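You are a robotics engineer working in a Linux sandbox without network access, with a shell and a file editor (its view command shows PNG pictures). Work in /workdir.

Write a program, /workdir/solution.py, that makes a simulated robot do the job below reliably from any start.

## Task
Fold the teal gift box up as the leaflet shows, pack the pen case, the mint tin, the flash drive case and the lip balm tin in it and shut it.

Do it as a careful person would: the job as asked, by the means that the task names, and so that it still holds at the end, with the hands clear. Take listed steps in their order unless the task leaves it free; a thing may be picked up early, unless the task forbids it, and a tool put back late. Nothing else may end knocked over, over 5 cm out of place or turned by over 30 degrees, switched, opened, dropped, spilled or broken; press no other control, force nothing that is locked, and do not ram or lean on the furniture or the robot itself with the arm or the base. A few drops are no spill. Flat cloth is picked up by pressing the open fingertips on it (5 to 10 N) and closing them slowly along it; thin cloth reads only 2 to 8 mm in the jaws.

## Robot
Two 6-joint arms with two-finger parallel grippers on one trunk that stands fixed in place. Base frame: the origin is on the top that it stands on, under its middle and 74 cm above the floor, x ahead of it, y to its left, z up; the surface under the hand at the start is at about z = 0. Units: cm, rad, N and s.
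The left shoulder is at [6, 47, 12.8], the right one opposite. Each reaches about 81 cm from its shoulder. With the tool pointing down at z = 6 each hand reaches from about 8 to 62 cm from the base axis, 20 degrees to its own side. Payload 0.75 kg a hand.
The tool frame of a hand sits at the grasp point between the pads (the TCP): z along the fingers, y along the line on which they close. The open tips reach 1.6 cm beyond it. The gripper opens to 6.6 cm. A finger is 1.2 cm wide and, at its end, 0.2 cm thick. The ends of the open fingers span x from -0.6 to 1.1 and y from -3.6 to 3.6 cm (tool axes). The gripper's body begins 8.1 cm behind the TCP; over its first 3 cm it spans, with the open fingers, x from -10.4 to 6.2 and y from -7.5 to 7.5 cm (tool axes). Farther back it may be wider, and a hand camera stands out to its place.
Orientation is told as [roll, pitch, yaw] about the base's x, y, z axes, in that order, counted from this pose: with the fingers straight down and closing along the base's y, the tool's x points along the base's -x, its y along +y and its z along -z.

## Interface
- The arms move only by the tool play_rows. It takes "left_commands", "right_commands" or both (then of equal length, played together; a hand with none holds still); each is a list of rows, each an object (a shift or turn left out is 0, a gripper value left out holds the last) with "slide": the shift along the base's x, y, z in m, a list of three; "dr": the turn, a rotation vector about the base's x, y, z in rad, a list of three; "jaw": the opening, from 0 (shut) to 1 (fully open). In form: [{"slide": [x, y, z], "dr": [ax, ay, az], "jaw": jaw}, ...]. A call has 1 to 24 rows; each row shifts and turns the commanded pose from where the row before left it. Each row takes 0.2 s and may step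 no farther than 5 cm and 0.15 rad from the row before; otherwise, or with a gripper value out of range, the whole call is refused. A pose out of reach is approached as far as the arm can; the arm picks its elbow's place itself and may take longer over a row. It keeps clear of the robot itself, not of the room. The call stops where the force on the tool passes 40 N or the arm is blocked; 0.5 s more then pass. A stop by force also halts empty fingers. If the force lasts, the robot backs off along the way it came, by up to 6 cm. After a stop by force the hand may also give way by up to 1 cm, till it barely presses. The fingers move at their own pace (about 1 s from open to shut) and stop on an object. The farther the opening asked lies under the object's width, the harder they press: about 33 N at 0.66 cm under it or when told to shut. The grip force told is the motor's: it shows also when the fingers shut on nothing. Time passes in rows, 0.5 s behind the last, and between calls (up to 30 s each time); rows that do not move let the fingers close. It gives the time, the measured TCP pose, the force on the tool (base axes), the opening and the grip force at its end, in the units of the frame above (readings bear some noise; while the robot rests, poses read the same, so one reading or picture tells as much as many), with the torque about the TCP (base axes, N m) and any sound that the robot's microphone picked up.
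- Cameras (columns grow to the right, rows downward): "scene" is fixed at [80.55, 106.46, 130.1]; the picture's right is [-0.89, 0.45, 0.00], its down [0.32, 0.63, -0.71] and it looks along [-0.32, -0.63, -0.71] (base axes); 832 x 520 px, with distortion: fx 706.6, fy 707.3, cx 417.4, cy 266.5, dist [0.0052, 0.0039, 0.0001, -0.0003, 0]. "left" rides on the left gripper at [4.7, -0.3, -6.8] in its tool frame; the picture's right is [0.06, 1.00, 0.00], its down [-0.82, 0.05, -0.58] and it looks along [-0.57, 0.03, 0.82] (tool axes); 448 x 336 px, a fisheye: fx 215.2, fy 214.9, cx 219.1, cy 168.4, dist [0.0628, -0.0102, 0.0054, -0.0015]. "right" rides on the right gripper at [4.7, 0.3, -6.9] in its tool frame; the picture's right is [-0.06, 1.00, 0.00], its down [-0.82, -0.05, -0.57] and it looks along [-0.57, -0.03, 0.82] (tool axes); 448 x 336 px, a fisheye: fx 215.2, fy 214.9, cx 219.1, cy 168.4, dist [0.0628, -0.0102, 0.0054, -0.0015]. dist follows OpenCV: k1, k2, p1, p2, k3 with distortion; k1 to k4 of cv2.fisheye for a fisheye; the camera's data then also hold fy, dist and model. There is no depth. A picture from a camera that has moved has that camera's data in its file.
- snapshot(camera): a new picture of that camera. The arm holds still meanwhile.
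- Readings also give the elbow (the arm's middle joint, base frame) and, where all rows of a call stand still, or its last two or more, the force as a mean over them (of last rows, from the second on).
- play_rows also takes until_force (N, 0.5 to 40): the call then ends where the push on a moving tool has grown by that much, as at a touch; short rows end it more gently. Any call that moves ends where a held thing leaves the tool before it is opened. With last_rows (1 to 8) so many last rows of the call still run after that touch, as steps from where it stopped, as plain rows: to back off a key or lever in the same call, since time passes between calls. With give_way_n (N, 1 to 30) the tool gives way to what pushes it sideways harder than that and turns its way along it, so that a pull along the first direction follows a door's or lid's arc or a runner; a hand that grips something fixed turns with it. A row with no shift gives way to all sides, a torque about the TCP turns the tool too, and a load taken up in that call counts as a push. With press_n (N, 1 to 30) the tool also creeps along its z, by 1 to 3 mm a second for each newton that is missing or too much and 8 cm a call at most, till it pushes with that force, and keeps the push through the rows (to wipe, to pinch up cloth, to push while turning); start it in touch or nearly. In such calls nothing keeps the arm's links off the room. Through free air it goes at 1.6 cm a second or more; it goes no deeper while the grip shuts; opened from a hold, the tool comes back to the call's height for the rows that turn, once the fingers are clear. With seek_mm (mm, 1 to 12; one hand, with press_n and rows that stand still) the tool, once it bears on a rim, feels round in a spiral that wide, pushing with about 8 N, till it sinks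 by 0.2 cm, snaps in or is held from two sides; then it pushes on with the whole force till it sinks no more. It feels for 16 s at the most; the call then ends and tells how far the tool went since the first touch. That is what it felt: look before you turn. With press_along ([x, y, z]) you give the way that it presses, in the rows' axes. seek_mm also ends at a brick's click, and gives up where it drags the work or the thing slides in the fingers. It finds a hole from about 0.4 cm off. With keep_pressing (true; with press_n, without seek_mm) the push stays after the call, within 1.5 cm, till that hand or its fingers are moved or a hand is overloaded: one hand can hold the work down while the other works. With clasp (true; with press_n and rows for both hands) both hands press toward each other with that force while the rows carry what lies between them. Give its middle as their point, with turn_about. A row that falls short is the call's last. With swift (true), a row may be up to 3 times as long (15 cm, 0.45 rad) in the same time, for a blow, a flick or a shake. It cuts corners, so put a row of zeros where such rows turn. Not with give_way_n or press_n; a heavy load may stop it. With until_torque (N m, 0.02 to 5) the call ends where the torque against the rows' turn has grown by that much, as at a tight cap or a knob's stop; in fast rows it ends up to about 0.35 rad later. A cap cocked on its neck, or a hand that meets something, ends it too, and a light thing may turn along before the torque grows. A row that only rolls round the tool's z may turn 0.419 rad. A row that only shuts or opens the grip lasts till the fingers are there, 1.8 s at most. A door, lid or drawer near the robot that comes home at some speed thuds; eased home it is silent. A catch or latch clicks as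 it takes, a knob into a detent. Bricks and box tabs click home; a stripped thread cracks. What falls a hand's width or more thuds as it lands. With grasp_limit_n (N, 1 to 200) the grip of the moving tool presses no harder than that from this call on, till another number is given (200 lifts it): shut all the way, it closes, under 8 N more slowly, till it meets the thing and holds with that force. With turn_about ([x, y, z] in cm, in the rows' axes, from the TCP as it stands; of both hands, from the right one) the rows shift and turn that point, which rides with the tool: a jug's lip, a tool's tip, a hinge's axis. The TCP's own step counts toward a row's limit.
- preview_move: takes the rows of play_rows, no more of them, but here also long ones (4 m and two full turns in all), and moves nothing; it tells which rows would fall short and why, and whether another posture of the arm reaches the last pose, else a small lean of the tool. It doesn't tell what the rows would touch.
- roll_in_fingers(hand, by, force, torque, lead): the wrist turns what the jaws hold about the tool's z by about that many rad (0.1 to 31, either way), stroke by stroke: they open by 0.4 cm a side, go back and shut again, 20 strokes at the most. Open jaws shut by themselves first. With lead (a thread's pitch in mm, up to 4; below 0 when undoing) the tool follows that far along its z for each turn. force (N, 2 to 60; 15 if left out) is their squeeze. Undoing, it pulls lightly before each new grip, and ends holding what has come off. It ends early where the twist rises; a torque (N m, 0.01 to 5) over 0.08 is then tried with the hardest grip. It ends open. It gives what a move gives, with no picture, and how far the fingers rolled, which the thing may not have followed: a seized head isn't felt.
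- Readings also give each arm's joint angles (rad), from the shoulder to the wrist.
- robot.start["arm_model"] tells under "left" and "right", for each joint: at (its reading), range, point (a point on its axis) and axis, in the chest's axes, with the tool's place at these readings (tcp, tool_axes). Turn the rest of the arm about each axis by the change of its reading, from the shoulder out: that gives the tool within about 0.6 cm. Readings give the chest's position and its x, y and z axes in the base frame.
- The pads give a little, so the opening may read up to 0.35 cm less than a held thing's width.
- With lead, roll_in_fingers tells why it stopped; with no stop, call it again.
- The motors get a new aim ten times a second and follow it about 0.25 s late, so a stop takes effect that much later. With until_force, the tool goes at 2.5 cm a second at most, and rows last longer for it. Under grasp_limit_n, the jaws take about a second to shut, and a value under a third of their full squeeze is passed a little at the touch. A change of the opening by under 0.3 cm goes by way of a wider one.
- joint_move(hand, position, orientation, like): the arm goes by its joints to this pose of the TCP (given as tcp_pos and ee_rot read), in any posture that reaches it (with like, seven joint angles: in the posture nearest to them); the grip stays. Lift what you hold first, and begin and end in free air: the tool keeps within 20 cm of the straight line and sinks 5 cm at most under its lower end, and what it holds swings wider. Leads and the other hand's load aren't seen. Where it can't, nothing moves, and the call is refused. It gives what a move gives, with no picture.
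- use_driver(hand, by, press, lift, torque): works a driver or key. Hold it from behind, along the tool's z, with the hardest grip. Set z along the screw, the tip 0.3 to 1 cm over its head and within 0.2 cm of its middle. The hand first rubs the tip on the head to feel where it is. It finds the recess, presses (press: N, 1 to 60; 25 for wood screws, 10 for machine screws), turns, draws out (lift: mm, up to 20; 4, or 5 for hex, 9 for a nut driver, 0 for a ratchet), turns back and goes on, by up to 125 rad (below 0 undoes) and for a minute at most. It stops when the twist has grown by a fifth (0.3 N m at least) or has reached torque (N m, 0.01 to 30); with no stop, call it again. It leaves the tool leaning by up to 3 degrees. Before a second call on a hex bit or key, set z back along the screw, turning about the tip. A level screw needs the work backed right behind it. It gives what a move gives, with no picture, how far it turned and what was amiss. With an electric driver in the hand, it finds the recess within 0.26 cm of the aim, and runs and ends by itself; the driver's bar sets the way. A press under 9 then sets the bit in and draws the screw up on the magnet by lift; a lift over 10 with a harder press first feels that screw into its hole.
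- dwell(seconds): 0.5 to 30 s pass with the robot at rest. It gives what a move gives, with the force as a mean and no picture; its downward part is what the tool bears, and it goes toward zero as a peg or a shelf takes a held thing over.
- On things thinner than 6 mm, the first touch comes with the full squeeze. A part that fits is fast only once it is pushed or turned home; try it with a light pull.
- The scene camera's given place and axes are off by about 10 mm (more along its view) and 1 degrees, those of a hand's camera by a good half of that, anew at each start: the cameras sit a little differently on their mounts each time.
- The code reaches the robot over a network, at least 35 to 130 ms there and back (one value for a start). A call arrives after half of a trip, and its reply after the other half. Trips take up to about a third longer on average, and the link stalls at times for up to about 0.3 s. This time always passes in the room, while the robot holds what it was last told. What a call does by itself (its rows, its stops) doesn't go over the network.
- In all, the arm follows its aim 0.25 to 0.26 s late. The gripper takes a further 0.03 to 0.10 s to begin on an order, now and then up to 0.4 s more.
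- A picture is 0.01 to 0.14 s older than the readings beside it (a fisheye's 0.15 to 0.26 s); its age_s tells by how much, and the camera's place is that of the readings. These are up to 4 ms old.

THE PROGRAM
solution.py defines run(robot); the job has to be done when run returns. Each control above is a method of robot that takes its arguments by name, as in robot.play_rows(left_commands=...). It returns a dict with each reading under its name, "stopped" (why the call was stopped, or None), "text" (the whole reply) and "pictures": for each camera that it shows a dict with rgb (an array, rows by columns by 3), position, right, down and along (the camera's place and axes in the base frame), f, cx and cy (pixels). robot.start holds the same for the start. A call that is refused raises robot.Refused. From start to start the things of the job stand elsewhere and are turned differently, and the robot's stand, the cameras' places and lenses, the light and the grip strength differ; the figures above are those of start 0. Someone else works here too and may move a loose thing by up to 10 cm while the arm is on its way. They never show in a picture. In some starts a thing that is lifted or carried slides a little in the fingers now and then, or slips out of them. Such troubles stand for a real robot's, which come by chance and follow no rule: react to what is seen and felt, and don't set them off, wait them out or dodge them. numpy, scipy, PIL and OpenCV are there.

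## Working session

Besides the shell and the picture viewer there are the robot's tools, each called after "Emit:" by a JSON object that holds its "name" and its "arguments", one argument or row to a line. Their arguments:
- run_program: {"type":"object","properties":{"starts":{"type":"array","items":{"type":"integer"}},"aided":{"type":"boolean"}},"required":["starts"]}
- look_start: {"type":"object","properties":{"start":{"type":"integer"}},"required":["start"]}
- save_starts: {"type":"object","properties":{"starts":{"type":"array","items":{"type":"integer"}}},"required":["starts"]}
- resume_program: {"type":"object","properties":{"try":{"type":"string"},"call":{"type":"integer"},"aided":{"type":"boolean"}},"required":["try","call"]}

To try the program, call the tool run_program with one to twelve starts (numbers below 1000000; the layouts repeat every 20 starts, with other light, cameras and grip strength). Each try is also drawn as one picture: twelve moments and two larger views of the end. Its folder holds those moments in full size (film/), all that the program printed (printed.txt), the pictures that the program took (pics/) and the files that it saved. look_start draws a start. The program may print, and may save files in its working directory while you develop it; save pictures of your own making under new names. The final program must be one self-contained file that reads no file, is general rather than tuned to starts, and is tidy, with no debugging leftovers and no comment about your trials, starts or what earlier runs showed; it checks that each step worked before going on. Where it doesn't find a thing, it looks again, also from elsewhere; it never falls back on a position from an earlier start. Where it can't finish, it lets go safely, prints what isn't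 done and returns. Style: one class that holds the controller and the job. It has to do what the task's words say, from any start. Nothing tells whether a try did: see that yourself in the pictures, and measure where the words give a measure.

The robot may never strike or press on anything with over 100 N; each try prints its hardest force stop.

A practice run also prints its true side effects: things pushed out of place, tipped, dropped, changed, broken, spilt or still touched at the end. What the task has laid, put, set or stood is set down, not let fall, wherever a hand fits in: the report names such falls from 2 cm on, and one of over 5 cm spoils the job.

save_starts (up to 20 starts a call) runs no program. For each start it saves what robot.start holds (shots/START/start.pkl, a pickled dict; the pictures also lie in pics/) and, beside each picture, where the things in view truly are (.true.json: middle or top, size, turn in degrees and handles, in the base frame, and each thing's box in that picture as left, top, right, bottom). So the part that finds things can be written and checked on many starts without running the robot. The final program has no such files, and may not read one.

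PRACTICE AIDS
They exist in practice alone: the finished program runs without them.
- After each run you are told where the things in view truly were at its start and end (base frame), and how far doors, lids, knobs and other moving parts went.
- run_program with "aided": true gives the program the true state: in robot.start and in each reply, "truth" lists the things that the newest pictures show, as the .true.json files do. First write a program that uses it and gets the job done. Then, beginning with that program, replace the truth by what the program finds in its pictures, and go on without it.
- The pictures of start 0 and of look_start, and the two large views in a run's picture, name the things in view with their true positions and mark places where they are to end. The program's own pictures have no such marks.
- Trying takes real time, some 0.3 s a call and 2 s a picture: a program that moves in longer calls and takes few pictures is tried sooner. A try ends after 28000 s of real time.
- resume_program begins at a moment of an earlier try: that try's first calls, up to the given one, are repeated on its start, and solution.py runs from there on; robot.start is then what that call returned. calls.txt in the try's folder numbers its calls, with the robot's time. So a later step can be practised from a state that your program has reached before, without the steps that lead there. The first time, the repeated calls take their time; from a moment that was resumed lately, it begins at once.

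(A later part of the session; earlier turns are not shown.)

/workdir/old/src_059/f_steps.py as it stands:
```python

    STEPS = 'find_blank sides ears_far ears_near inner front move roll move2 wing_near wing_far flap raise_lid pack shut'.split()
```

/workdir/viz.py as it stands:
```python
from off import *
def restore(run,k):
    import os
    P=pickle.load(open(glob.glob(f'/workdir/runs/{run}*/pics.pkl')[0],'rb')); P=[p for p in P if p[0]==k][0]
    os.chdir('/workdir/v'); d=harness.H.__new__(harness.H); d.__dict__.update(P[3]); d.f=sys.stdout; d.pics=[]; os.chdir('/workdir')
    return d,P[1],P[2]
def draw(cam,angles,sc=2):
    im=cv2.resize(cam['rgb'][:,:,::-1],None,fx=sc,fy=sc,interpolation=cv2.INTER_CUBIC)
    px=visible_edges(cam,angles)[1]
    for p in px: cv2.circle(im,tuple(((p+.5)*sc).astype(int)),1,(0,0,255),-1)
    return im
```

```bash
cd /workdir && cat src/e_pack.py src/f_steps.py; cat Q L ed.py
```

```text
    # ------------------------------------------------------------ packing

    def see(self, name, around, span, camera=None, floor=0.4, sides=4):
        """A gift's place and the heading of its grip line in the far hand's picture; None if it isn't seen."""
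        camera = camera or self.picture(self.far)
        pose, score = find_gift(camera, GIFTS[name], around, span, floor, sides)
        self.seen(name, camera, around, span, floor, sides, pose, score)
        return pose if score > (0.22 if GIFTS[name].round else 0.33) else None

    def survey(self, name, first):
        """Look for a gift from one place after another."""
        far, (B, origin), R = self.far, self.box_frame(), leaning(90, 30, -90)
        side = np.sign(self.arms[far].points[1, 1])
        for x, y in np.roll([(24, 29), (26, 36), (32, 22), (18, 22), (30, 2), (38, 12), (36, 34)], -first, 0):
            tip = (np.array([x, side * y, 22]) - origin) @ B
            if self.posture(far, *tip_at(tip, R)) is not None:
                self.fly(far, tip, R, JAW)
                pose = self.see(name, tip[:2] - (0, 8), 26)
                if pose is not None:
                    return pose
        raise Trouble(f"the {name} is nowhere to be seen")

    def hover(self, name):
        """Bring the open hand over a gift, until the picture shows it right underneath; gives pose and lean."""
        far, gift, pose = self.far, GIFTS[name], None
        for count in range(6):
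            pose = self.survey(name, count) if pose is None else pose
            lean = self.choose(
                far, [(abs(tilt - 24) / 10, (pose[2] + turned, tilt, -90)) for tilt in (24, 14)
                      for turned in (range(0, 360, 30) if gift.round else (90, 270))],
                lambda lean: [tip_at((*pose[:2], z), leaning(*lean)) for z in (8.5, 0.6)])
            self.fly(far, (*pose[:2], 8), leaning(*lean), JAW)
            before, pose = pose, self.see(name, pose[:2], 12)
            if pose is not None:
                turned = 0 if gift.round else (pose[2] - before[2] + 90) % 180 - 90
                if np.linalg.norm((pose - before)[:2]) < 1.5 and abs(turned) < 12:
                    return pose, (lean[0] + turned, *lean[1:])
        raise Trouble(f"the {name} is not to be made out from close by")

    def holds_gift(self):
        return self.held is not None and abs(self.arms[self.far].opening - GIFTS[self.held.name].size[0] + 0.1) < 0.5

    def pick(self, name):
        """Grip a gift just above what it lies on, and lift it."""
        far, (pose, lean) = self.far, self.hover(name)
        at, R = pose[:2], leaning(*lean)
        self.trace(far, (*at, 3.6), R, jaw=min(JAW, GIFTS[name].size[0] + 1.8))
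        self.trace(far, [(*at, z) for z in (3.0, 1.3)], R, step=0.7, trim=False)
        floor = self.feel(far, at, R, 0, np.arange(1.0, -1, -0.16))
        if floor > 1.6:
            raise Trouble(f"a finger came down on the {name}")
        self.trace(far, (*at, floor + 0.6), R)
        self.grip(far, 0)
        B, origin = self.box_frame()
        self.held = SimpleNamespace(name=name, tilt=lean[1], hang=self.tip(far)[2] - floor + 0.2,
                                    taken=(B @ self.tip(far) + origin, B @ R))
        self.rec(far, 'grip', round(floor, 2), round(self.held.hang, 2))
        if not self.holds_gift():
            raise Trouble(f"the fingers missed the {name}")
        self.trace(far, [(*at, z) for z in (2.5, 8.5)], R, step=1.5)

    def set_down(self, at, R):
        """Lower the held gift till it rests, with the fingertips near a place, and let go."""
        far = self.far
        floor = self.feel(far, at[:2], R, 0, at[2] + np.arange(0.9, -1.5, -0.18))
        self.rec(far, 'put', round(floor - at[2], 2))
        if floor > at[2] + 1.1:
            raise Trouble(f"the {self.held.name} came down on something")
        self.hold_here(far)
        self.grip(far, self.arms[far].opening + 0.7)
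        self.held = None
        self.trace(far, [(*at[:2], z) for z in (3, 9)], R, step=1.5)

    def put(self, name):
        """Lay the held gift in its place, allowing for how it sits in the fingers."""
        far, R, hang = self.far, leaning(90, self.held.tilt, -90), self.held.hang
        at = np.array([*GIFTS[name].place, CARD + hang])
        u = max(at[0], -3.4)
        self.fly(far, (u, 18, 8.5), R, None, 8.5)
        self.trace(far, (u, max(at[1], 0), 8.5), R)
        camera, tip = self.look(far, slip=2), self.tip(far)
        if not self.holds_gift():
            raise Trouble(f"the {name} slipped from the fingers")
        pose = self.see(name, tip[:2], 3, camera, tip[2] - hang, sides=3)
        if pose is not None:
            at[1] -= pose[1] - tip[1]
        self.trace(far, [(u, at[1], 8.5), (u, at[1], 7), (u, at[1], at[2] + 1.6), at + 1.2 * Z], R, step=1, trim=False)
        self.set_down(at, R)

    def in_place(self, name):
        """Whether the far hand's camera shows a gift lying where it belongs in the box."""
        far, gift = self.far, GIFTS[name]
        for shift in (0, 4):
            self.fly(far, (max(gift.place[0], -3.4), gift.place[1] + shift, 10), leaning(90, 24, -90), JAW, 10)
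            pose = self.see(name, gift.place, 4, self.look(far, slip=1), CARD, sides=3)
            if pose is not None:
                turned = 0 if gift.round else (pose[2] + 90) % 180 - 90
                return (abs(pose[:2] - gift.place) + abs(np.radians(turned)) * np.array(gift.size[1::-1]) / 2).max() < 1.4
        return False

    def pack(self, name):
        if self.held is None:
            if np.linalg.norm(abs(self.state[:2]) - (29, 8)) > 4:
                self.slide(29, 8)
            self.park(self.near)
            self.pick(name)
        self.put(name)
        if not self.in_place(name):
            raise Trouble(f"the {name} does not lie in its place")

    # ------------------------------------------------------------ the job

    def steps(self):
        """What is to be done, how, and which hinges are left in doubt if it fails."""
        return [("find the blank", self.locate, []),
                ("fold up the sides", self.sides, ["side-", "side+"]),
                ("turn in the far ears", lambda: self.ears("+"), ["side+", "back ear+", "front ear+"]),
                ("turn in the near ears", lambda: self.ears("-"), ["side-", "back ear-", "front ear-"]),
                ("raise the front wall", self.front, ["front", "inner"]),
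                ("roll the front wall in", self.roll, ["front", "top", "inner"]),
                ("fold the lid's near wing", lambda: self.wing("-"), ["wing-"]),
                ("fold the lid's far wing", lambda: self.wing("+"), ["wing+"]),
                ("fold the lid's flap", self.flap, ["flap"]),
                ("raise the back wall", self.raise_back, ["back", "lid"]),
                *((f"pack the {name}", lambda name=name: self.pack(name), []) for name in GIFTS),
                ("shut the box", self.shut, ["back", "lid", "flap"])]

    def withdraw(self):
        """Take both hands off the box and out to their sides; a held gift stays in the hand."""
        if not self.holds_gift():
            self.held = None
        for hand, arm in self.arms.items():
            self.hold_here(hand)
            if hand != self.far or self.held is None:
                with suppress(Trouble):
                    self.grip(hand, arm.opening + 1.2 if self.angles["back"] > 30 and hand == self.far else JAW)
        for back, apart in ((5, 0), (3, 8)):
            with suppress(Trouble):
                poses = {hand: self.tool_pose(hand, arm.goal) for hand, arm in self.arms.items()}
                self.play({hand: self.line(hand, [(p - back * R[:, 2] + apart * self.homeward(hand), R, None)], 1.5)
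                           for hand, (p, R, _) in poses.items()})
        for hand in self.arms:
            with suppress(Trouble):
                self.park(hand)

    def put_back(self):
        """Return a held gift to where it was taken from."""
        (B, origin), (tip, R) = self.box_frame(), self.held.taken
        at = (tip - origin) @ B
        self.fly(self.far, at + 1.5 * Z, B.T @ R)
        self.set_down(at, B.T @ R)

    def attempt(self, what, step, hinges):
        """Do a step; after trouble, draw back, look at the box afresh and try again."""
        for count in range(4):
            try:
                if count and step != self.locate:
                    self.locate(*hinges)
                step()
                return True
            except Trouble as trouble:
                print(f"Trying to {what}: {trouble}.")
                self.note('TROUBLE', trouble)
                self.withdraw()
        return False

    def work(self):
        left = self.steps()
        while left and self.attempt(*left[0]):
            left.pop(0)
        if self.holds_gift():
            with suppress(Trouble):
                self.put_back()
        self.withdraw()
        print("Not done: " + "; ".join(step[0] for step in left) + "." if left else "The box is folded, packed and shut.")


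def run(robot):
    BoxPacker(robot).work()
#!/bin/bash
# brief view of the n newest runs
cd /workdir; for d in $(ls -d runs/* | tail -${1:-1}); do echo "## $d: $(grep ===== $d/log.txt | awk '{printf "%s@%s/%d ", $3,$1,$4}')"; grep -E "TROUBLE|BAD|TXT|^[0-9]+ final" $d/log.txt | grep -v "left the tool" | cut -c1-${W:-190} | head -${N:-14}; grep -A30 Traceback $d/printed.txt | tail -6; done; date
#!/bin/bash
# show the log of the n newest runs, from step S on; V=1 also shows the per-move lines
cd /workdir; for d in $(ls -d runs/* | tail -${1:-1}); do echo "## $d"; awk -v s="===== $S" 'index($0,s){p=1} p||/TROUBLE|TXT|BAD/' $d/log.txt | grep -v " touch . e" | grep -v "wait $" | { if [ -z "$V" ]; then grep -v "^[0-9]* [a-z_]* [lr] e\["; else cat; fi; } | cut -c1-${W:-150}; grep -A30 Traceback $d/printed.txt | tail -8; done; date
def sub(f,*pairs):
    p=f'/workdir/src/{f}.py' if '/' not in f else f
    s=open(p).read()
    for a,b in zip(pairs[::2],pairs[1::2]):
        assert s.count(a)==1,(f,a,s.count(a)); s=s.replace(a,b)
    open(p,'w').write(s)
```

Emit:
{"name": "run_program", "arguments": {
  "starts": [2,10],
  "aided": true
}}

```text
start 2: the program ran to its end; ended at 473 s after 272 calls; force stops 0; side effects: none; picture: runs/064_start2/film.png
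truly, at the start (base frame, cm): teal gift box middle [20.0, -17.0, 0.2], turned 90.0 degrees; pen case middle [20.3, 19.2, 1.4], turned -103.0 degrees; teal gift box inside top [19.8, -17.0, 0.3], turned 90.0 degrees; mint tin middle [13.9, 25.0, 1.3], turned -103.0 degrees; flash drive case middle [12.0, 16.6, 1.4], turned -103.0 degrees; lip balm tin middle [5.5, 22.5, 1.4], turned -103.0 degrees; teal gift box right front ear middle [29.7, -5.0, 0.2], turned to -0.0 degrees (shut 90.0, open 0.0); teal gift box inner wall middle [34.8, -17.0, 0.2], turned to 0.0 degrees (shut 90.0, open 0.0); teal gift box wall top middle [32.2, -17.0, 0.2], turned to -0.0 degrees (shut 90.0, open 0.0); teal gift box front wall middle [29.5, -17.0, 0.2], turned to -0.0 degrees (shut 90.0, open 0.0); teal gift box right side middle [20.0, -5.0, 0.2], turned to 0.0 degrees (shut 90.0, open 0.0); teal gift box left front ear middle [29.7, -29.0, 0.2], turned to -0.0 degrees (shut 90.0, open 0.0); teal gift box right back ear middle [10.5, -5.0, 0.2], turned to 0.0 degrees (shut 90.0, open 0.0); teal gift box back wall middle [10.4, -17.0, 0.2], turned to -0.0 degrees (shut 90.0, open 0.0); teal gift box left side middle [20.0, -29.0, 0.2], turned to 0.0 degrees (shut 90.0, open 0.0); gift tray middle [12.5, 20.9, 0.6], turned -103.0 degrees
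truly, at the end (base frame, cm): teal gift box middle [23.1, -11.4, 0.2], turned 92.0 degrees; pen case middle [20.3, 19.2, 1.4], turned -103.0 degrees; teal gift box inside top [23.0, -11.4, 0.3], turned 92.0 degrees; mint tin middle [13.9, 25.0, 1.3], turned -103.0 degrees; flash drive case middle [12.0, 16.6, 1.4], turned -103.0 degrees; lip balm tin middle [5.5, 22.5, 1.4], turned -103.0 degrees; teal gift box left front ear middle [33.3, -21.3, 2.4], turned to -0.0 degrees (shut 90.0, open 0.0); teal gift box left side middle [23.5, -21.7, 2.4], turned to 74.6 degrees (shut 90.0, open 0.0); teal gift box left back ear middle [14.1, -22.1, 2.4], turned to 0.1 degrees (shut 90.0, open 0.0); gift tray middle [12.5, 20.9, 0.6], turned -103.0 degrees; teal gift box left lid wing middle [4.7, -23.1, 0.2], turned to 0.2 degrees (shut 90.0, open 0.0); teal gift box front wall middle [32.7, -11.1, 0.2], turned to 0.1 degrees (shut 90.0, open 0.0); teal gift box wall top middle [35.3, -11.0, 0.2], turned to 0.1 degrees (shut 90.0, open 0.0); teal gift box inner wall middle [38.0, -10.9, 0.2], turned to 0.0 degrees (shut 90.0, open 0.0); teal gift box back wall middle [13.6, -11.8, 0.2], turned to 0.0 degrees (shut 90.0, open 0.0)
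truly, parts that move: teal gift box right front ear turns from 90 (shut) to 0 (open) degrees: -0 at the start, -33.4 to 156.1 on the way, 90.3 at the end; teal gift box inner wall turns from 90 (shut) to 0 (open) degrees: 0 at the start, 0 to 0 on the way, 0 at the end; teal gift box wall top turns from 90 (shut) to 0 (open) degrees: -0 at the start, -0 to 0.1 on the way, 0.1 at the end; teal gift box front wall turns from 90 (shut) to 0 (open) degrees: -0 at the start, -0 to 1.1 on the way, 0.1 at the end; teal gift box right side turns from 90 (shut) to 0 (open) degrees: 0 at the start, 0 to 149.9 on the way, 89 at the end; teal gift box left front ear turns from 90 (shut) to 0 (open) degrees: -0 at the start, -0 to -0 on the way, -0 at the end; teal gift box right back ear turns from 90 (shut) to 0 (open) degrees: 0 at the start, -33.9 to 150.6 on the way, 88.2 at the end; teal gift box back wall turns from 90 (shut) to 0 (open) degrees: -0 at the start, -0.3 to 0.2 on the way, 0 at the end
Trying to turn in the far ears: the left hand's camera does not show the box as expected.
Trying to turn in the near ears: the left hand's camera does not show the box as expected.
Trying to turn in the near ears: the left hand's camera does not show the box as expected.
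Trying to turn in the near ears: the left hand's camera does not show the box as expected.
Trying to turn in the near ears: the left hand's camera does not show the box as expected.
Not done: turn in the near ears; raise the front wall; roll the front wall in; fold the lid's near wing; fold the lid's far wing; fold the lid's flap; raise the back wall; pack the pen case; pack the mint tin; pack the flash drive case; pack the lip balm tin; shut the box.

start 10: the program ran to its end; ended at 1192 s after 704 calls; force stops 0; side effects: none; picture: runs/064_start10/film.png
truly, at the start (base frame, cm): teal gift box middle [30.0, -17.0, 0.2], turned 90.0 degrees; pen case middle [26.4, 20.5, 1.4], turned 82.0 degrees; teal gift box inside top [29.8, -17.0, 0.3], turned 90.0 degrees; mint tin middle [33.2, 15.2, 1.3], turned 82.0 degrees; flash drive case middle [34.5, 23.7, 1.4], turned 82.0 degrees; lip balm tin middle [41.5, 18.3, 1.4], turned 82.0 degrees; teal gift box right side middle [30.0, -5.0, 0.2], turned to 0.0 degrees (shut 90.0, open 0.0); teal gift box right front ear middle [39.7, -5.0, 0.2], turned to -0.0 degrees (shut 90.0, open 0.0); teal gift box front wall middle [39.5, -17.0, 0.2], turned to -0.0 degrees (shut 90.0, open 0.0); teal gift box wall top middle [42.2, -17.0, 0.2], turned to -0.0 degrees (shut 90.0, open 0.0); gift tray middle [34.3, 19.3, 0.6], turned 82.0 degrees; teal gift box inner wall middle [44.8, -17.0, 0.2], turned to 0.0 degrees (shut 90.0, open 0.0); teal gift box right back ear middle [20.5, -5.0, 0.2], turned to 0.0 degrees (shut 90.0, open 0.0); teal gift box back wall middle [20.4, -17.0, 0.2], turned to -0.0 degrees (shut 90.0, open 0.0); teal gift box left side middle [30.0, -29.0, 0.2], turned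 to 0.0 degrees (shut 90.0, open 0.0); teal gift box left front ear middle [39.7, -29.0, 0.2], turned to -0.0 degrees (shut 90.0, open 0.0)
truly, at the end (base frame, cm): teal gift box middle [30.8, -9.3, 0.2], turned 87.0 degrees; pen case middle [25.8, -8.9, 1.3], turned -93.0 degrees; teal gift box inside top [30.6, -9.3, 0.3], turned 87.0 degrees; mint tin middle [31.5, -15.1, 1.2], turned 178.0 degrees; flash drive case middle [34.5, 23.7, 1.4], turned 82.0 degrees; lip balm tin middle [41.5, 18.3, 1.4], turned 82.0 degrees; teal gift box left side middle [30.4, -18.9, 2.5], turned to 91.1 degrees (shut 90.0, open 0.0); teal gift box left lid wing middle [15.0, -17.7, 8.6], turned to 95.4 degrees (shut 90.0, open 0.0); gift tray middle [34.3, 19.3, 0.6], turned 82.0 degrees; teal gift box left back ear middle [23.6, -16.0, 2.4], turned to 87.2 degrees (shut 90.0, open 0.0); teal gift box wall top middle [37.7, -9.6, 4.9], turned to 82.6 degrees (shut 90.0, open 0.0); teal gift box inner wall middle [37.3, -9.6, 2.6], turned to 96.4 degrees (shut 90.0, open 0.0); teal gift box front wall middle [38.0, -9.6, 2.5], turned to 89.4 degrees (shut 90.0, open 0.0); teal gift box lid middle [14.6, -8.6, 7.0], turned to -0.5 degrees (shut 90.0, open 0.0); teal gift box back wall middle [21.8, -8.9, 1.6], turned to 37.1 degrees (shut 90.0, open 0.0); teal gift box lid flap middle [9.6, -8.4, 12.8], turned to 62.9 degrees (shut 90.0, open 0.0)
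truly, parts that move: teal gift box right side turns from 90 (shut) to 0 (open) degrees: 0 at the start, 0 to 157.7 on the way, 90.8 at the end; teal gift box right front ear turns from 90 (shut) to 0 (open) degrees: -0 at the start, -61.5 to 149.5 on the way, 89.6 at the end; teal gift box front wall turns from 90 (shut) to 0 (open) degrees: -0 at the start, -0.3 to 90.7 on the way, 89.4 at the end; teal gift box wall top turns from 90 (shut) to 0 (open) degrees: -0 at the start, -0.3 to 84.4 on the way, 82.6 at the end; teal gift box inner wall turns from 90 (shut) to 0 (open) degrees: 0 at the start, 0 to 140.2 on the way, 96.4 at the end; teal gift box right back ear turns from 90 (shut) to 0 (open) degrees: 0 at the start, -61.9 to 156.5 on the way, 89.9 at the end; teal gift box back wall turns from 90 (shut) to 0 (open) degrees: -0 at the start, -0.6 to 41 on the way, 37.1 at the end; teal gift box left side turns from 90 (shut) to 0 (open) degrees: 0 at the start, 0 to 160.6 on the way, 91.1 at the end
Trying to pack the mint tin: the left hand cannot reach its place.
Trying to pack the mint tin: the left hand cannot reach its place.
Trying to pack the mint tin: the left hand cannot reach its place.
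Trying to pack the mint tin: the left hand cannot reach its place.
Not done: pack the mint tin; pack the flash drive case; pack the lip balm tin; shut the box.
```

```bash
cd /workdir && ./Q 2; awk '$1>=85 && $1<=215' runs/064_start2/log.txt | grep -v " touch . e" | grep -v "wait $" | cut -c1-170
```

```text
## runs/064_start10: find_blank@0/0 sides@15/17 ears_far@65/144 ears_near@144/289 front@209/418 roll@267/536 wing_near@331/639 wing_far@380/723 flap@441/823 raise_lid@470/881 pen@493/926 mint@546/1005 end@703/1191 
327   TXT ['heard: click, click']
579 TROUBLE the left hand cannot reach its place
615 TROUBLE the left hand cannot reach its place
651 TROUBLE the left hand cannot reach its place
687 TROUBLE the left hand cannot reach its place
704 final {'s+': 91, 'fe+': 90, 'front': 89, 'top': 83, 'inner': 96, 'be+': 90, 'back': 37, 's-': 91, 'fe-': 90, 'be-': 87, 'w-': 95, 'lid': 0, 'w+': 95, 'flap': 63}
## runs/064_start2: find_blank@0/0 sides@15/17 ears_far@77/165 ears_near@181/347 end@271/473 
134 look l BAD 122/225 d [ 0.08  0.41 -0.03] fe+=-19~2(-14) be+=91~2(88) ['w+', 'back', 'lid', 'fe+', 'base']
134 look l BAD 122/224 d [ 0.57 -0.1  -0.02] fe+=-19~2(-14) be+=91~2(88) ['w+', 'back', 'lid', 'fe+', 'base']
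134 TROUBLE the left hand's camera does not show the box as expected
186 look l BAD 102/205 d [ 0.17 -0.47  0.22]  ['w+', 'back', 'lid', 'be+', 'base']
186 look l BAD 102/205 d [ 0.32 -0.32  0.21]  ['w+', 'back', 'lid', 'be+', 'base']
186 TROUBLE the left hand's camera does not show the box as expected
209 look l BAD 103/200 d [ 0.08 -0.18 -0.  ] s-=45~4(75) fe-=11~8(-0) be-=21~8(0) ['be+', 'w+', 'lid', 'base']
209 look l BAD 103/200 d [ 0.21 -0.53 -0.01] s-=45~4(75) fe-=11~8(-0) be-=21~8(0) ['be+', 'w+', 'lid', 'base']
209 TROUBLE the left hand's camera does not show the box as expected
232 look l BAD 101/204 d [ 0.18 -0.24  0.17] s-=59~4(75) fe-=11~10(-0) be-=-38~8(0) ['w+', 'back', 'lid', 'be+', 'base']
232 look l BAD 60/228 d [-2.43  0.76  0.24] s-=56~4(75) fe-=11~10(-0) be-=-37~8(0) ['front', 's+', 'w+', 'back', 'lid', 'be-', 'fe+', 'be+', 's-', 'base']
232 TROUBLE the left hand's camera does not show the box as expected
255 look l BAD 100/203 d [ 0.16 -0.2   0.14] s-=58~3(75) fe-=43~8(-0) be-=-41~10(0) ['w+', 'back', 'lid', 'be+', 'base']
255 look l BAD 97/197 d [-3.64  0.01  0.1 ] fe-=43~8(-0) be-=-45~10(0) ['s+', 'w+', 'back', 'lid', 'fe+', 'be+', 'base']
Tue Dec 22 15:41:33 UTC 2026
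89 feel r e[0.  0.  0.2] F[-2 -2 16] 
89 touch right -0.18 [-1.7 -2.1 16. ]
90 slide r e[0. 0. 0.] F[ 0  2 16] 
91 slide r e[-0.3 -0.4  0.1] F[-7 -9 14] front=0 box[23.4, -12.2, 0.2, 92.0, 0]
94 look r  116/119 d [ 0.41  0.6  -0.06] s-=76~3(74) 
95 choose 0.96 (0, np.float64(15.0))
98 look r  98/112 d [-0.13 -0.27 -0.  ]  
100 clasp side- [-0.1  0.  -0.1] [1. 0. 6.] 0.22 s-=76 box[23.3, -12.0, 0.2, 92.0, 0]
101 choose 0.97 (30, 180, 0)
104 look l  77/80 d [-0.07 -0.13 -0.03]  
105 press_over  s+=131
106 ears  fe+=-2 s+=137 be+=-1
107 wait fe+=-6 s+=139 be+=-6
107 over [0.2 0.3 0.1] [-2.  8.  6.] 4.97 
108 ears l e[0.2 0.4 0.2] F[-4 15 12] fe+=-8 s+=141 be+=-8
109 wait fe+=-16 s+=144 be+=-16
109 over [0.2 0.3 0.1] [-3. 12. 10.] 5.06 
110 ears l e[0.2 0.4 0.4] F[-6 19 12] fe+=-18 s+=145 be+=-18
111 wait fe+=-25 s+=147 be+=-25
111 over [0.2 0.3 0.2] [-2. 13. 11.] 5.02 
112 ears l e[0.2 0.4 0.5] F[-3 16 14] fe+=-27 s+=148 be+=-27
113 wait fe+=-33 s+=150 be+=-34
113 over [0.2 0.3 0.4] [-3. 16. 14.] 5.04 
114 press_over  fe+=-14 s+=89 be+=-14
115 press_over l e[-0.2  0.1 -0.6] F[ 0  1 -5] 
115 rest [-0.2  0.1 -0.6] [ 0.  1. -5.] 5.02 
116 choose 0.34 (0, np.float64(-24.0))
118 clasp l e[ 0.1 -0.1  0.5] F[ 1 -2  3] 
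120 look l  64/105 d [-0.01  0.28 -0.18]  ['w+']
122 clasp back ear+ [ 0.1 -0.   0.1] [ 2. -2.  7.] 0.19 s+=88 be+=-18
124 fold_ear l e[-0.4 -0.1  0.2] F[-2  7  0] s+=86 be+=150
124 ear [-0.4 -0.1  0.2] [-1.  7.  0.] 0.26 
125 wait box[23.3, -12.0, 0.2, 93.0, 0]
126 fold_ear  s+=89 be+=90 box[23.3, -12.0, 0.2, 92.0, 0]
128 let_go  be+=88
128 rest [ 0.   0.  -0.3] [  2. -10.  -1.] 2.19 
134 look l BAD 122/225 d [ 0.08  0.41 -0.03] fe+=-19~2(-14) be+=91~2(88) ['w+', 'back', 'lid', 'fe+', 'base']
134 look l BAD 122/224 d [ 0.57 -0.1  -0.02] fe+=-19~2(-14) be+=91~2(88) ['w+', 'back', 'lid', 'fe+', 'base']
134 TROUBLE the left hand's camera does not show the box as expected
148 attempt r e[-0.2 -0.4 -0. ] F[ 0 -1  3]  
150 look r  200/287 d [-0.29 -0.61  0.02] s+=96~3(89) be+=88~2(88) 
152 look l  268/278 d [-0.17  1.21 -0.01] s+=88~2(89) fe+=-14~2(-14) 
157 look r  142/143 d [0.03 0.24 0.01] s-=75~2(76) 
158 choose 0.7 (0, np.float64(0.0))
161 look r  110/129 d [-0.07 -0.42  0.14]  
163 clasp side- [-0.  -0.  -0.1] [ 2. -0.  6.] 0.2 box[23.3, -11.6, 0.2, 92.0, 0]
164 choose 0.67 (180, np.float64(12.0))
167 look l  90/95 d [ 0.09 -0.76  0.17]  
169 clasp front ear+ [ 0.2 -0.1 -0. ] [ 0. -3.  9.] 0.19 
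171 fold_ear l e[-0.4 -0.2  0.1] F[-6  7 -1] fe+=156 s+=88
171 ear [-0.4 -0.2  0.1] [-6.  8. -1.] 0.18 
173 fold_ear l e[-0.3 -0.2  0.1] F[  6 -14   0] fe+=90 s-=74 box[23.1, -11.4, 0.2, 92.0, 0]
175 rest [-0.1  0.1 -0.3] [ 1. -0. -4.] 2.18 
181 look l  121/201 d [ 0.18  0.53 -0.02] fe+=93~2(90) ['w+', 'lid', 'back', 'front']
181 ===== ears_near 347.2
182 choose 0.8 (0, np.float64(-15.0))
186 look l BAD 102/205 d [ 0.17 -0.47  0.22]  ['w+', 'back', 'lid', 'be+', 'base']
186 look l BAD 102/205 d [ 0.32 -0.32  0.21]  ['w+', 'back', 'lid', 'be+', 'base']
186 TROUBLE the left hand's camera does not show the box as expected
202 look r  196/264 d [-0.34 -0.55  0.03] s-=71~2(75) fe-=-0~2(-0) ['fe-', 's-']
204 look l  263/304 d [-0.06  0.72 -0.01] s-=44~4(75) fe-=11~8(-0) be-=21~8(0) 
205 choose 0.79 (0, np.float64(-15.0))
209 look l BAD 103/200 d [ 0.08 -0.18 -0.  ] s-=45~4(75) fe-=11~8(-0) be-=21~8(0) ['be+', 'w+', 'lid', 'base']
209 look l BAD 103/200 d [ 0.21 -0.53 -0.01] s-=45~4(75) fe-=11~8(-0) be-=21~8(0) ['be+', 'w+', 'lid', 'base']
209 TROUBLE the left hand's camera does not show the box as expected
212 attempt l e[ 0.1 -0.1  0.2] F[-7 12 -3]  
```

```bash
cd /workdir && S=ears_near ./L 2 | sed -n '1,/## runs\/064_start2/p' | head -190
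```

```text
## runs/064_start10
144 ===== ears_near 289.6
145 choose 0.44 (0, np.float64(15.0))
149 look l  156/190 d [-0.11 -0.21  0.09]  ['front', 'fe+']
151 clasp side+ [ 0.1  0.  -0.1] [ 1. -3.  7.] 0.17 s+=92 box[31.9, -9.4, 0.2, 92.0, 0]
152 choose 0.99 (30, 0, 0)
155 look r  130/157 d [ 0.03 -0.33  0.02]  ['s-']
158 wait s-=145 fe-=-19 be-=-20
158 over [ 0.3 -0.4 -0. ] [ -4. -12.  11.] 5.06 
160 wait s-=149 fe-=-30 be-=-30
160 over [ 0.3 -0.4  0.1] [ -5. -10.  14.] 5.02 
162 wait s-=154 fe-=-48 be-=-48
162 over [ 0.4 -0.4  0.1] [ -4. -11.  13.] 5.05 
164 wait s-=161 fe-=-72 be-=-72 box[32.1, -9.1, 0.2, 92.0, 0]
164 over [ 0.4 -0.3  0. ] [ -5. -10.  11.] 5.05 
165 press_over  s-=95 fe-=-36 be-=-36
166 rest [ 0.1 -0.  -0.3] [ 0.  1. -4.] 4.99 
167 choose -0.02 (180, np.float64(24.0))
171 look r  108/119 d [-0.21  0.24 -0.1 ] fe-=-18~10(-36) be-=-18~10(-36) 
173 clasp back ear- [-0.   0.  -0.2] [ 1. -1.  8.] 0.22 be-=-17
175 fold_ear  s-=89 be-=148
175 ear [-0.2  0.2 -0. ] [-6. -6.  4.] 0.35 
177 fold_ear  s-=92 be-=90
179 let_go  be-=87
179 rest [ 0.   0.  -0.1] [-0. -0. -3.] 2.2 
185 look r  164/205 d [-0.06 -0.09 -0.07] fe-=-6~2(-36) be-=87~2(87) ['fe-']
186 choose 0.96 (0, np.float64(15.0))
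189 look l  129/181 d [-0.49  0.2  -0.06] fe-=-18~10(-36) ['be+', 's+']
191 clasp side+ [0.  0.  0.2] [-1.  1.  6.] 0.22 box[32.2, -9.6, 0.2, 92.0, 0]
192 choose 0.4 (0, np.float64(-24.0))
195 look r  96/113 d [0.09 0.46 0.03] fe-=-18~10(-36) 
197 clasp front ear- [ 0.1  0.  -0.2] [-0.  0.  7.] 0.21 fe-=-17
199 fold_ear  s-=88 fe-=150 box[32.2, -9.6, 0.2, 91.0, 0]
199 ear [0.2 0.3 0.1] [-3. -2.  2.] 0.33 
201 fold_ear  s-=92 fe-=90 box[32.2, -9.6, 0.2, 92.0, 0]
203 let_go  fe-=88
203 rest [-0.  -0.  -0.3] [-1.  1. -3.] 2.2 
209 look r  160/208 d [-0.23 -0.51 -0.04] fe-=90~2(88) ['front']
209 ===== front 418.4
214 look r  185/196 d [-0.03  0.19  0.08]  
219 touch right 0.07 [0.1 0.4 4.8]
222 slide  box[34.1, -15.6, 0.2, 87.0, 0]
224 look r  148/155 d [ 0.28 -0.88  0.01]  
225 choose 0.28 ((12.5, 0), 0, 0)
229 look r  72/76 d [-0.08  0.26 -0.04]  
234 touch right 0.05 [-0.5  0.2  9.4]
235 P [-0.  0. -0.] [-2. -1. 11.] 5.37 
236 G [-0.3  0.  -0. ] [-8. -6. 13.] 4.65 
237 R [-0.  -0.1  0.1] [ 4.  1. 19.] 4.2 
238 wait top=3 inner=48
239 fold_up  top=-0 inner=24
242 look r  71/71 d [ 0.42  0.24 -0.01] inner=24~3(24) 
245 fold_up  top=9 inner=67
246 crease [-0.1  0.1  0.1] [-2. -1. 13.] 0.2 
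247 wait top=2 inner=130
248 fold_up  top=0 inner=74 box[33.6, -15.3, 0.3, 86.0, 1]
250 let_go  box[33.6, -15.4, 0.2, 86.0, 0]
251 choose 0.28 ((7.15, 0), 0, 0)
254 look r  105/128 d [ 0.18 -0.06 -0.02] inner=74~2(74) 
259 touch right 0.01 [1.6 0.6 7.2]
260 P [ 0. -0. -0.] [ 2.  2. 17.] 6.52 
261 G [ 0. -0. -0.] [-0. -2. 11.] 5.41 top=2 inner=85 box[33.9, -15.4, 0.2, 86.0, 0]
262 R [-0.  -0.2  0. ] [ 2. -1. 21.] 5.2 
264 front  front=26 top=2 inner=77
267 look r  194/213 d [ 0.63  0.3  -0.01] front=27~2(26) 
267 ===== roll 536.6
273 look r  148/160 d [-0.08 -0.26  0.1 ]  
279 touch right -0.02 [-1.   0.   6.6]
282 slide  box[33.7, -16.0, 0.2, 85.0, 0]
284 look r  141/149 d [ 0.56 -0.25 -0.  ]  
291 look l  256/277 d [ 0.07 -0.21  0.02]  ['fe+']
296 touch left 0.05 [-2.4  4.5  4.6]
298 choose -0.05 (180, np.float64(-30.0))
300 tuck_inner  box[33.6, -15.8, 0.2, 85.0, 0]
302 look r  205/216 d [ 0.16  0.11 -0.08]  
303 up [ 0.5 -0.1  0. ] [11.  4. -2.] 6.63 
304 roll  front=90
305 roll  top=3 inner=91
306   TXT ['stopped in row 3 (right hand): the held thing left the tool; the commanded pose is now the measured one']
306 go on 2 {'left': array([-1.6,  5.3,  2.8]), 'right': array([-5.1, -2. ,  1.7])}
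308   TXT ['stopped in row 2 (right hand): the held thing left the tool; the commanded pose is now the measured one']
308 go on 1 {'left': array([-2. ,  4.3,  0.2]), 'right': array([-5.5, -1.8,  0.5])}
310   TXT ['stopped in row 2 (right hand): the held thing left the tool; the commanded pose is now the measured one']
310 go on 1 {'left': array([-1.7,  2. ,  3.8]), 'right': array([-2.5,  0.5, -0.3])}
315 roll  top=48 inner=126
315 pinched [ 0.   0.  -0.1] [2. 4. 2.] 1.03 
317 choose 0.33 (90, 40, 0, np.float64(0.0))
320 look l  215/223 d [ 0.42 -0.23 -0.12] front=92~2(91) 
322 press_tabs  top=45 inner=126 box[33.4, -16.0, 0.2, 85.0, 0]
323 press_tabs  top=48
324 wait top=56 inner=121 box[33.3, -15.9, 0.2, 84.0, 0]
324 press 10 [-0.2 -0.1 -0.1] [ 8. -8. 14.] 0.0 
326 wait top=66 inner=113
326 press 20 [-0.2 -0.1 -0.2] [ 11. -14.  21.] 0.0 
327   TXT ['heard: click, click']
328 wait top=84 inner=96
328 press 28 [-0.4  0.  -0.4] [  7. -12.  24.] 0.0 
329 press_tabs  front=90 box[33.1, -15.3, 0.2, 86.0, 0]
331 ===== wing_near 639.6
334 choose 1.0 ((-19.7, -9.25), 0, 0)
337 look r  166/191 d [ 0.27 -0.21 -0.08]  
343 touch right -0.09 [ 0.9 -1.  13.5]
344 P [-0.  -0.2 -0. ] [-1.  1.  5.] 4.72 
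345 G [-0.  -0.3  0. ] [-2. -4. 10.] 3.78 box[33.0, -15.5, 0.2, 86.0, 0]
346 R [ 0.1  0.  -0. ] [ -2. -13.  20.] 3.59 
348 fold_up  w-=27
351 look r  193/207 d [-0.26 -0.54 -0.04] w-=24~2(27) 
353 fold_up  w-=47 box[33.6, -13.5, 0.2, 85.0, 0]
355 crease [0.1 0.6 0.4] [ 0.  2. 15.] 0.21 
359 let_go  w-=69
361 look r  230/242 d [-0.25 -0.41  0.01]  
367 touch right -0.02 [-1.  -0.2  4.4]
373 wing  w-=144 box[33.7, -14.0, 0.2, 86.0, 0]
374 wing  w-=160 box[33.7, -14.0, 0.2, 85.0, 0]
374 flat [0.1 0.1 0. ] [-0.  3.  6.] 1.69 
376 wing  w-=96 box[33.8, -13.7, 0.2, 86.0, 0]
380 look r  206/216 d [-0.1  -0.78 -0.02] w-=97~2(96) 
380 ===== wing_far 723.8
383 choose 0.19 ((-19.7, 9.25), 180, -12)
386 look r  120/155 d [-0.16 -0.04  0.09]  ['w+']
391 touch right 0.09 [ 0.7 -1.5 10.2]
392 P [ 0. -0. -0.] [-1. -2. 13.] 4.73 
393 G [ 0.   0.2 -0. ] [-1. -1. 10.] 3.72 box[33.7, -13.7, 0.2, 85.0, 0]
394 R [ 0.2 -0.7 -1.2] [-1.  1.  8.] 0.0 
395 fold_up  w+=11
398 look r  121/145 d [-0.42  0.37 -0.02]  ['be+']
403 touch right 0.02 [1.1 0.7 9. ]
404 P [ 0. -0. -0.] [-2. -4. 11.] 4.77 
405 G [ 0.1  0.2 -0. ] [-2.  0. 11.] 3.56 box[33.6, -14.6, 0.2, 83.0, 0]
406 R [ 0.2 -0.1  0.2] [-1. -4. 22.] 3.35 
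408 fold_up  w+=34
411 look r  173/190 d [0.03 0.67 0.07] w+=32~2(34) 
414 fold_up  box[33.9, -15.2, 0.2, 84.0, 0]
415 fold_up  w+=130
415 crease [-0.   0.1  0.1] [0. 6. 4.] 0.19 
417 fold_up  w+=74 box[33.8, -15.3, 0.2, 83.0, 0]
419 let_go  w+=70 box[33.8, -15.3, 0.2, 84.0, 0]
421 look r  216/234 d [-0.21 -0.17 -0.01]  
428 touch right -0.03 [ 0.7 -2.2 13.5]
430 wing  w+=90
431 wing  w+=108
432 wing  w+=121 box[33.8, -15.5, 0.2, 84.0, 0]
433 wing  w+=132
435 flat [0.3 0.1 0. ] [ 0. -0. 12.] 1.67 
436 wait be-=86
437 wing  w+=95
438 flatten  box[33.9, -15.9, 0.2, 85.0, 0]
441 look r  173/183 d [ 0.07  1.02 -0.03]  
441 ===== flap 823.5
444 choose -0.23 ((-25.2, -2), 180, 12)
448 look r  71/116 d [-0.03 -0.86 -0.01] w+=101~6(95) ['w-']
454 touch right -0.02 [-1.8 -5.1 16.4]
455 P [-0. -0. -0.] [-2.  0. 11.] 5.01 
456 G [-0.1 -0.1 -0. ] [-3.  2. 14.] 4.21 box[33.5, -15.9, 0.2, 85.0, 0]
457 R [-0.1 -0.2 -0.1] [-7. -7. 21.] 3.61 
459 fold_up  flap=26 box[34.2, -15.7, 0.2, 86.0, 0]
462 look r  45/50 d [-0.32  0.95  0.01] flap=26~3(26) w+=93~4(95) 
466 fold_up  flap=109
466 crease [ 0.3 -0.   0.1] [-0. -9. 11.] 0.19 
467 wait flap=110
468 fold_up  flap=63 box[35.0, -15.7, 0.2, 85.0, 0]
470 ===== raise_lid 881.4
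472 choose 1.0 (90, 48, -90)
475 look l  202/216 d [-0.88  0.11  0.06]  
477 rim [4.06 8.64 4.89] [ 0.  0. -0.] [ 9. -5. 17.] 3.98 
478 choose -0.66 (180, np.float64(30.0))
481 look r  198/208 d [-0.18 -0.07 -0.14] w+=92~3(95) 
484 clasp flap [-0.1  0.2 -0. ] [-1. -3.  0.] 0.22 
485 raise_back  lid=10 flap=61 box[34.9, -15.6, 0.2, 86.0, 0]
485 up [-0.1  0.2 -0.1] [-6. -4. -3.] 0.22 
486 wait lid=8 box[34.9, -15.6, 0.2, 86.0, 1]
487 raise_back  lid=2 flap=63 box[34.9, -15.6, 0.3, 85.0, 1]
489 let_go  lid=0 box[34.8, -15.6, 0.2, 85.0, 0]
490 raise_back  box[34.6, -15.6, 0.2, 85.0, 0]
492 look l  145/162 d [ 0.55 -0.14  0.09] back=40~2(-0) 
493 ===== pen 926.3
497 slide  back=41 be-=87
499 look r  127/135 d [ 0.13 -0.15  0.17] back=40~2(41) w+=95~2(95) 
504 touch right 0.07 [ 0.1 -0.9  5.7]
509 look r  117/125 d [-0.91  0.83  0.08] w+=96~2(95) 
512 survey  lid=-0
514 see pen  0.55 [-4.9 29.6 -5.2] err [-0.4  0.3  0.8] off 
515 choose 1.0 (np.float64(264.8), 24, -90)
519 see pen  0.83 [-5.1 29.8 -6.5] err [-0.6  0.5 -0.5] off 
527 grip 0.64 0.6 [-0.1 -0.1 -0.2] [-1.  1.  0.] 3.05 
533 look l  118/128 d [-0.19  0.    0.06]  
533 see pen  0.65 [-3.6 -0.5  0.7] err [-0.3 -0.   0.9] off [ 0.  -0.5]
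541 put 0.06 [ 0.  -0.2  0.2] [ 1. -2.  7.] 3.05 
546 look l  194/208 d [-0.05  0.01  0.02] back=37~2(37) 
546 see pen  0.57 [-4.7  0.1  0.8] err [-0.5  0.4  0.9] off [-0.1  0.1]
```

```bash
cd /workdir && awk '$1>=546 && $1<=620' runs/064_start10/log.txt | grep -v " touch . e" | grep -v "wait $" | cut -c1-170; cat v/ov.py; python3 v/ov.py 064_start2 120 134 181 186 204 209
```

```text
546 look l  194/208 d [-0.05  0.01  0.02] back=37~2(37) 
546 see pen  0.57 [-4.7  0.1  0.8] err [-0.5  0.4  0.9] off [-0.1  0.1]
546 ===== mint 1005.5
551 see mint 0.48 [ 1.9 24.4 80.1] err [-0.4  0.2 -3.8] off 
552 choose 1.0 (np.float64(350.1), 24, -90)
556 see mint 0.73 [ 1.7 24.6 84.1] err [-0.6  0.4  0.2] off 
564 grip 0.77 0.66 [-0.  -0.  -0.1] [ 0. -0.  0.] 5.49 
569 look l  124/132 d [0.03 0.05 0.01]  
569 see mint 0.83 [ 1.2  0.1 -0.5] err [-0.2  0.3  0.6] off [ 0.1 -0. ]
577 put 0.04 [-0.1 -0.3  0.2] [ 1. -2.  6.] 5.49 
579 set_down l e[-0.  -0.  -0.2] F[-6 12 -1] box[30.8, -9.3, 0.2, 87.0, 0]
579 TROUBLE the left hand cannot reach its place
582 attempt l e[-0.  -0.  -0.1] F[  7 -14   2]  
595 look r  227/247 d [0.79 1.36 0.  ]  
597 look l  232/243 d [-0.19  0.24  0.01]  
602 see mint 0.0 [-22.4  11.5  12. ] err [-23.7  17.5  11.9] off 
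605 see mint 0.01 [-27.3  16.5 -16.5] err [-28.6  22.6 -16.6] off 
608 see mint 0.0 [  9.6   8.4 -80.5] err [  8.3  14.4 -80.6] off 
611 see mint 0.0 [-23.6   5.6 -20. ] err [-24.9  11.7 -20.1] off 
614 see mint 0.49 [ 1.  -5.9  6. ] err [-0.3  0.2  5.9] off 
615 choose -0.08 (np.float64(96.0), 24, -90)
615 TROUBLE the left hand cannot reach its place
import sys; sys.path.insert(0,'/workdir')
from viz import *
ims=[]
for k in sys.argv[2:]:
    d,h,cam=restore(sys.argv[1],int(k))
    f=core.BoxPacker.best_match(d,h,cam,()) if False else harness.core.BoxPacker.best_match(d,h,cam,())
    d.state=f.state; c2=d.view(h,cam['rgb'])
    im=cv2.resize(cam['rgb'][:,:,::-1],None,fx=1.5,fy=1.5,interpolation=cv2.INTER_CUBIC)
    pts,px,way,idx,_=visible_edges(c2,f.angles); off,found=teal_ends(colour_maps(cam['rgb']),px,way,2.5)
    for p,o,g in zip(px,off,found): cv2.circle(im,tuple(((p+.5)*1.5).astype(int)),1,(0,255,0) if g and abs(o)<1.5 else (0,0,255),-1)
    cv2.putText(im,f'{k} {f.tally[0]}/{f.tally[1]}',(5,18),0,.6,(0,255,255),2); ims.append(im)
while len(ims)%2: ims.append(ims[0]*0)
cv2.imwrite('v/m.png',np.vstack([np.hstack(ims[i:i+2]) for i in range(0,len(ims),2)]))
```

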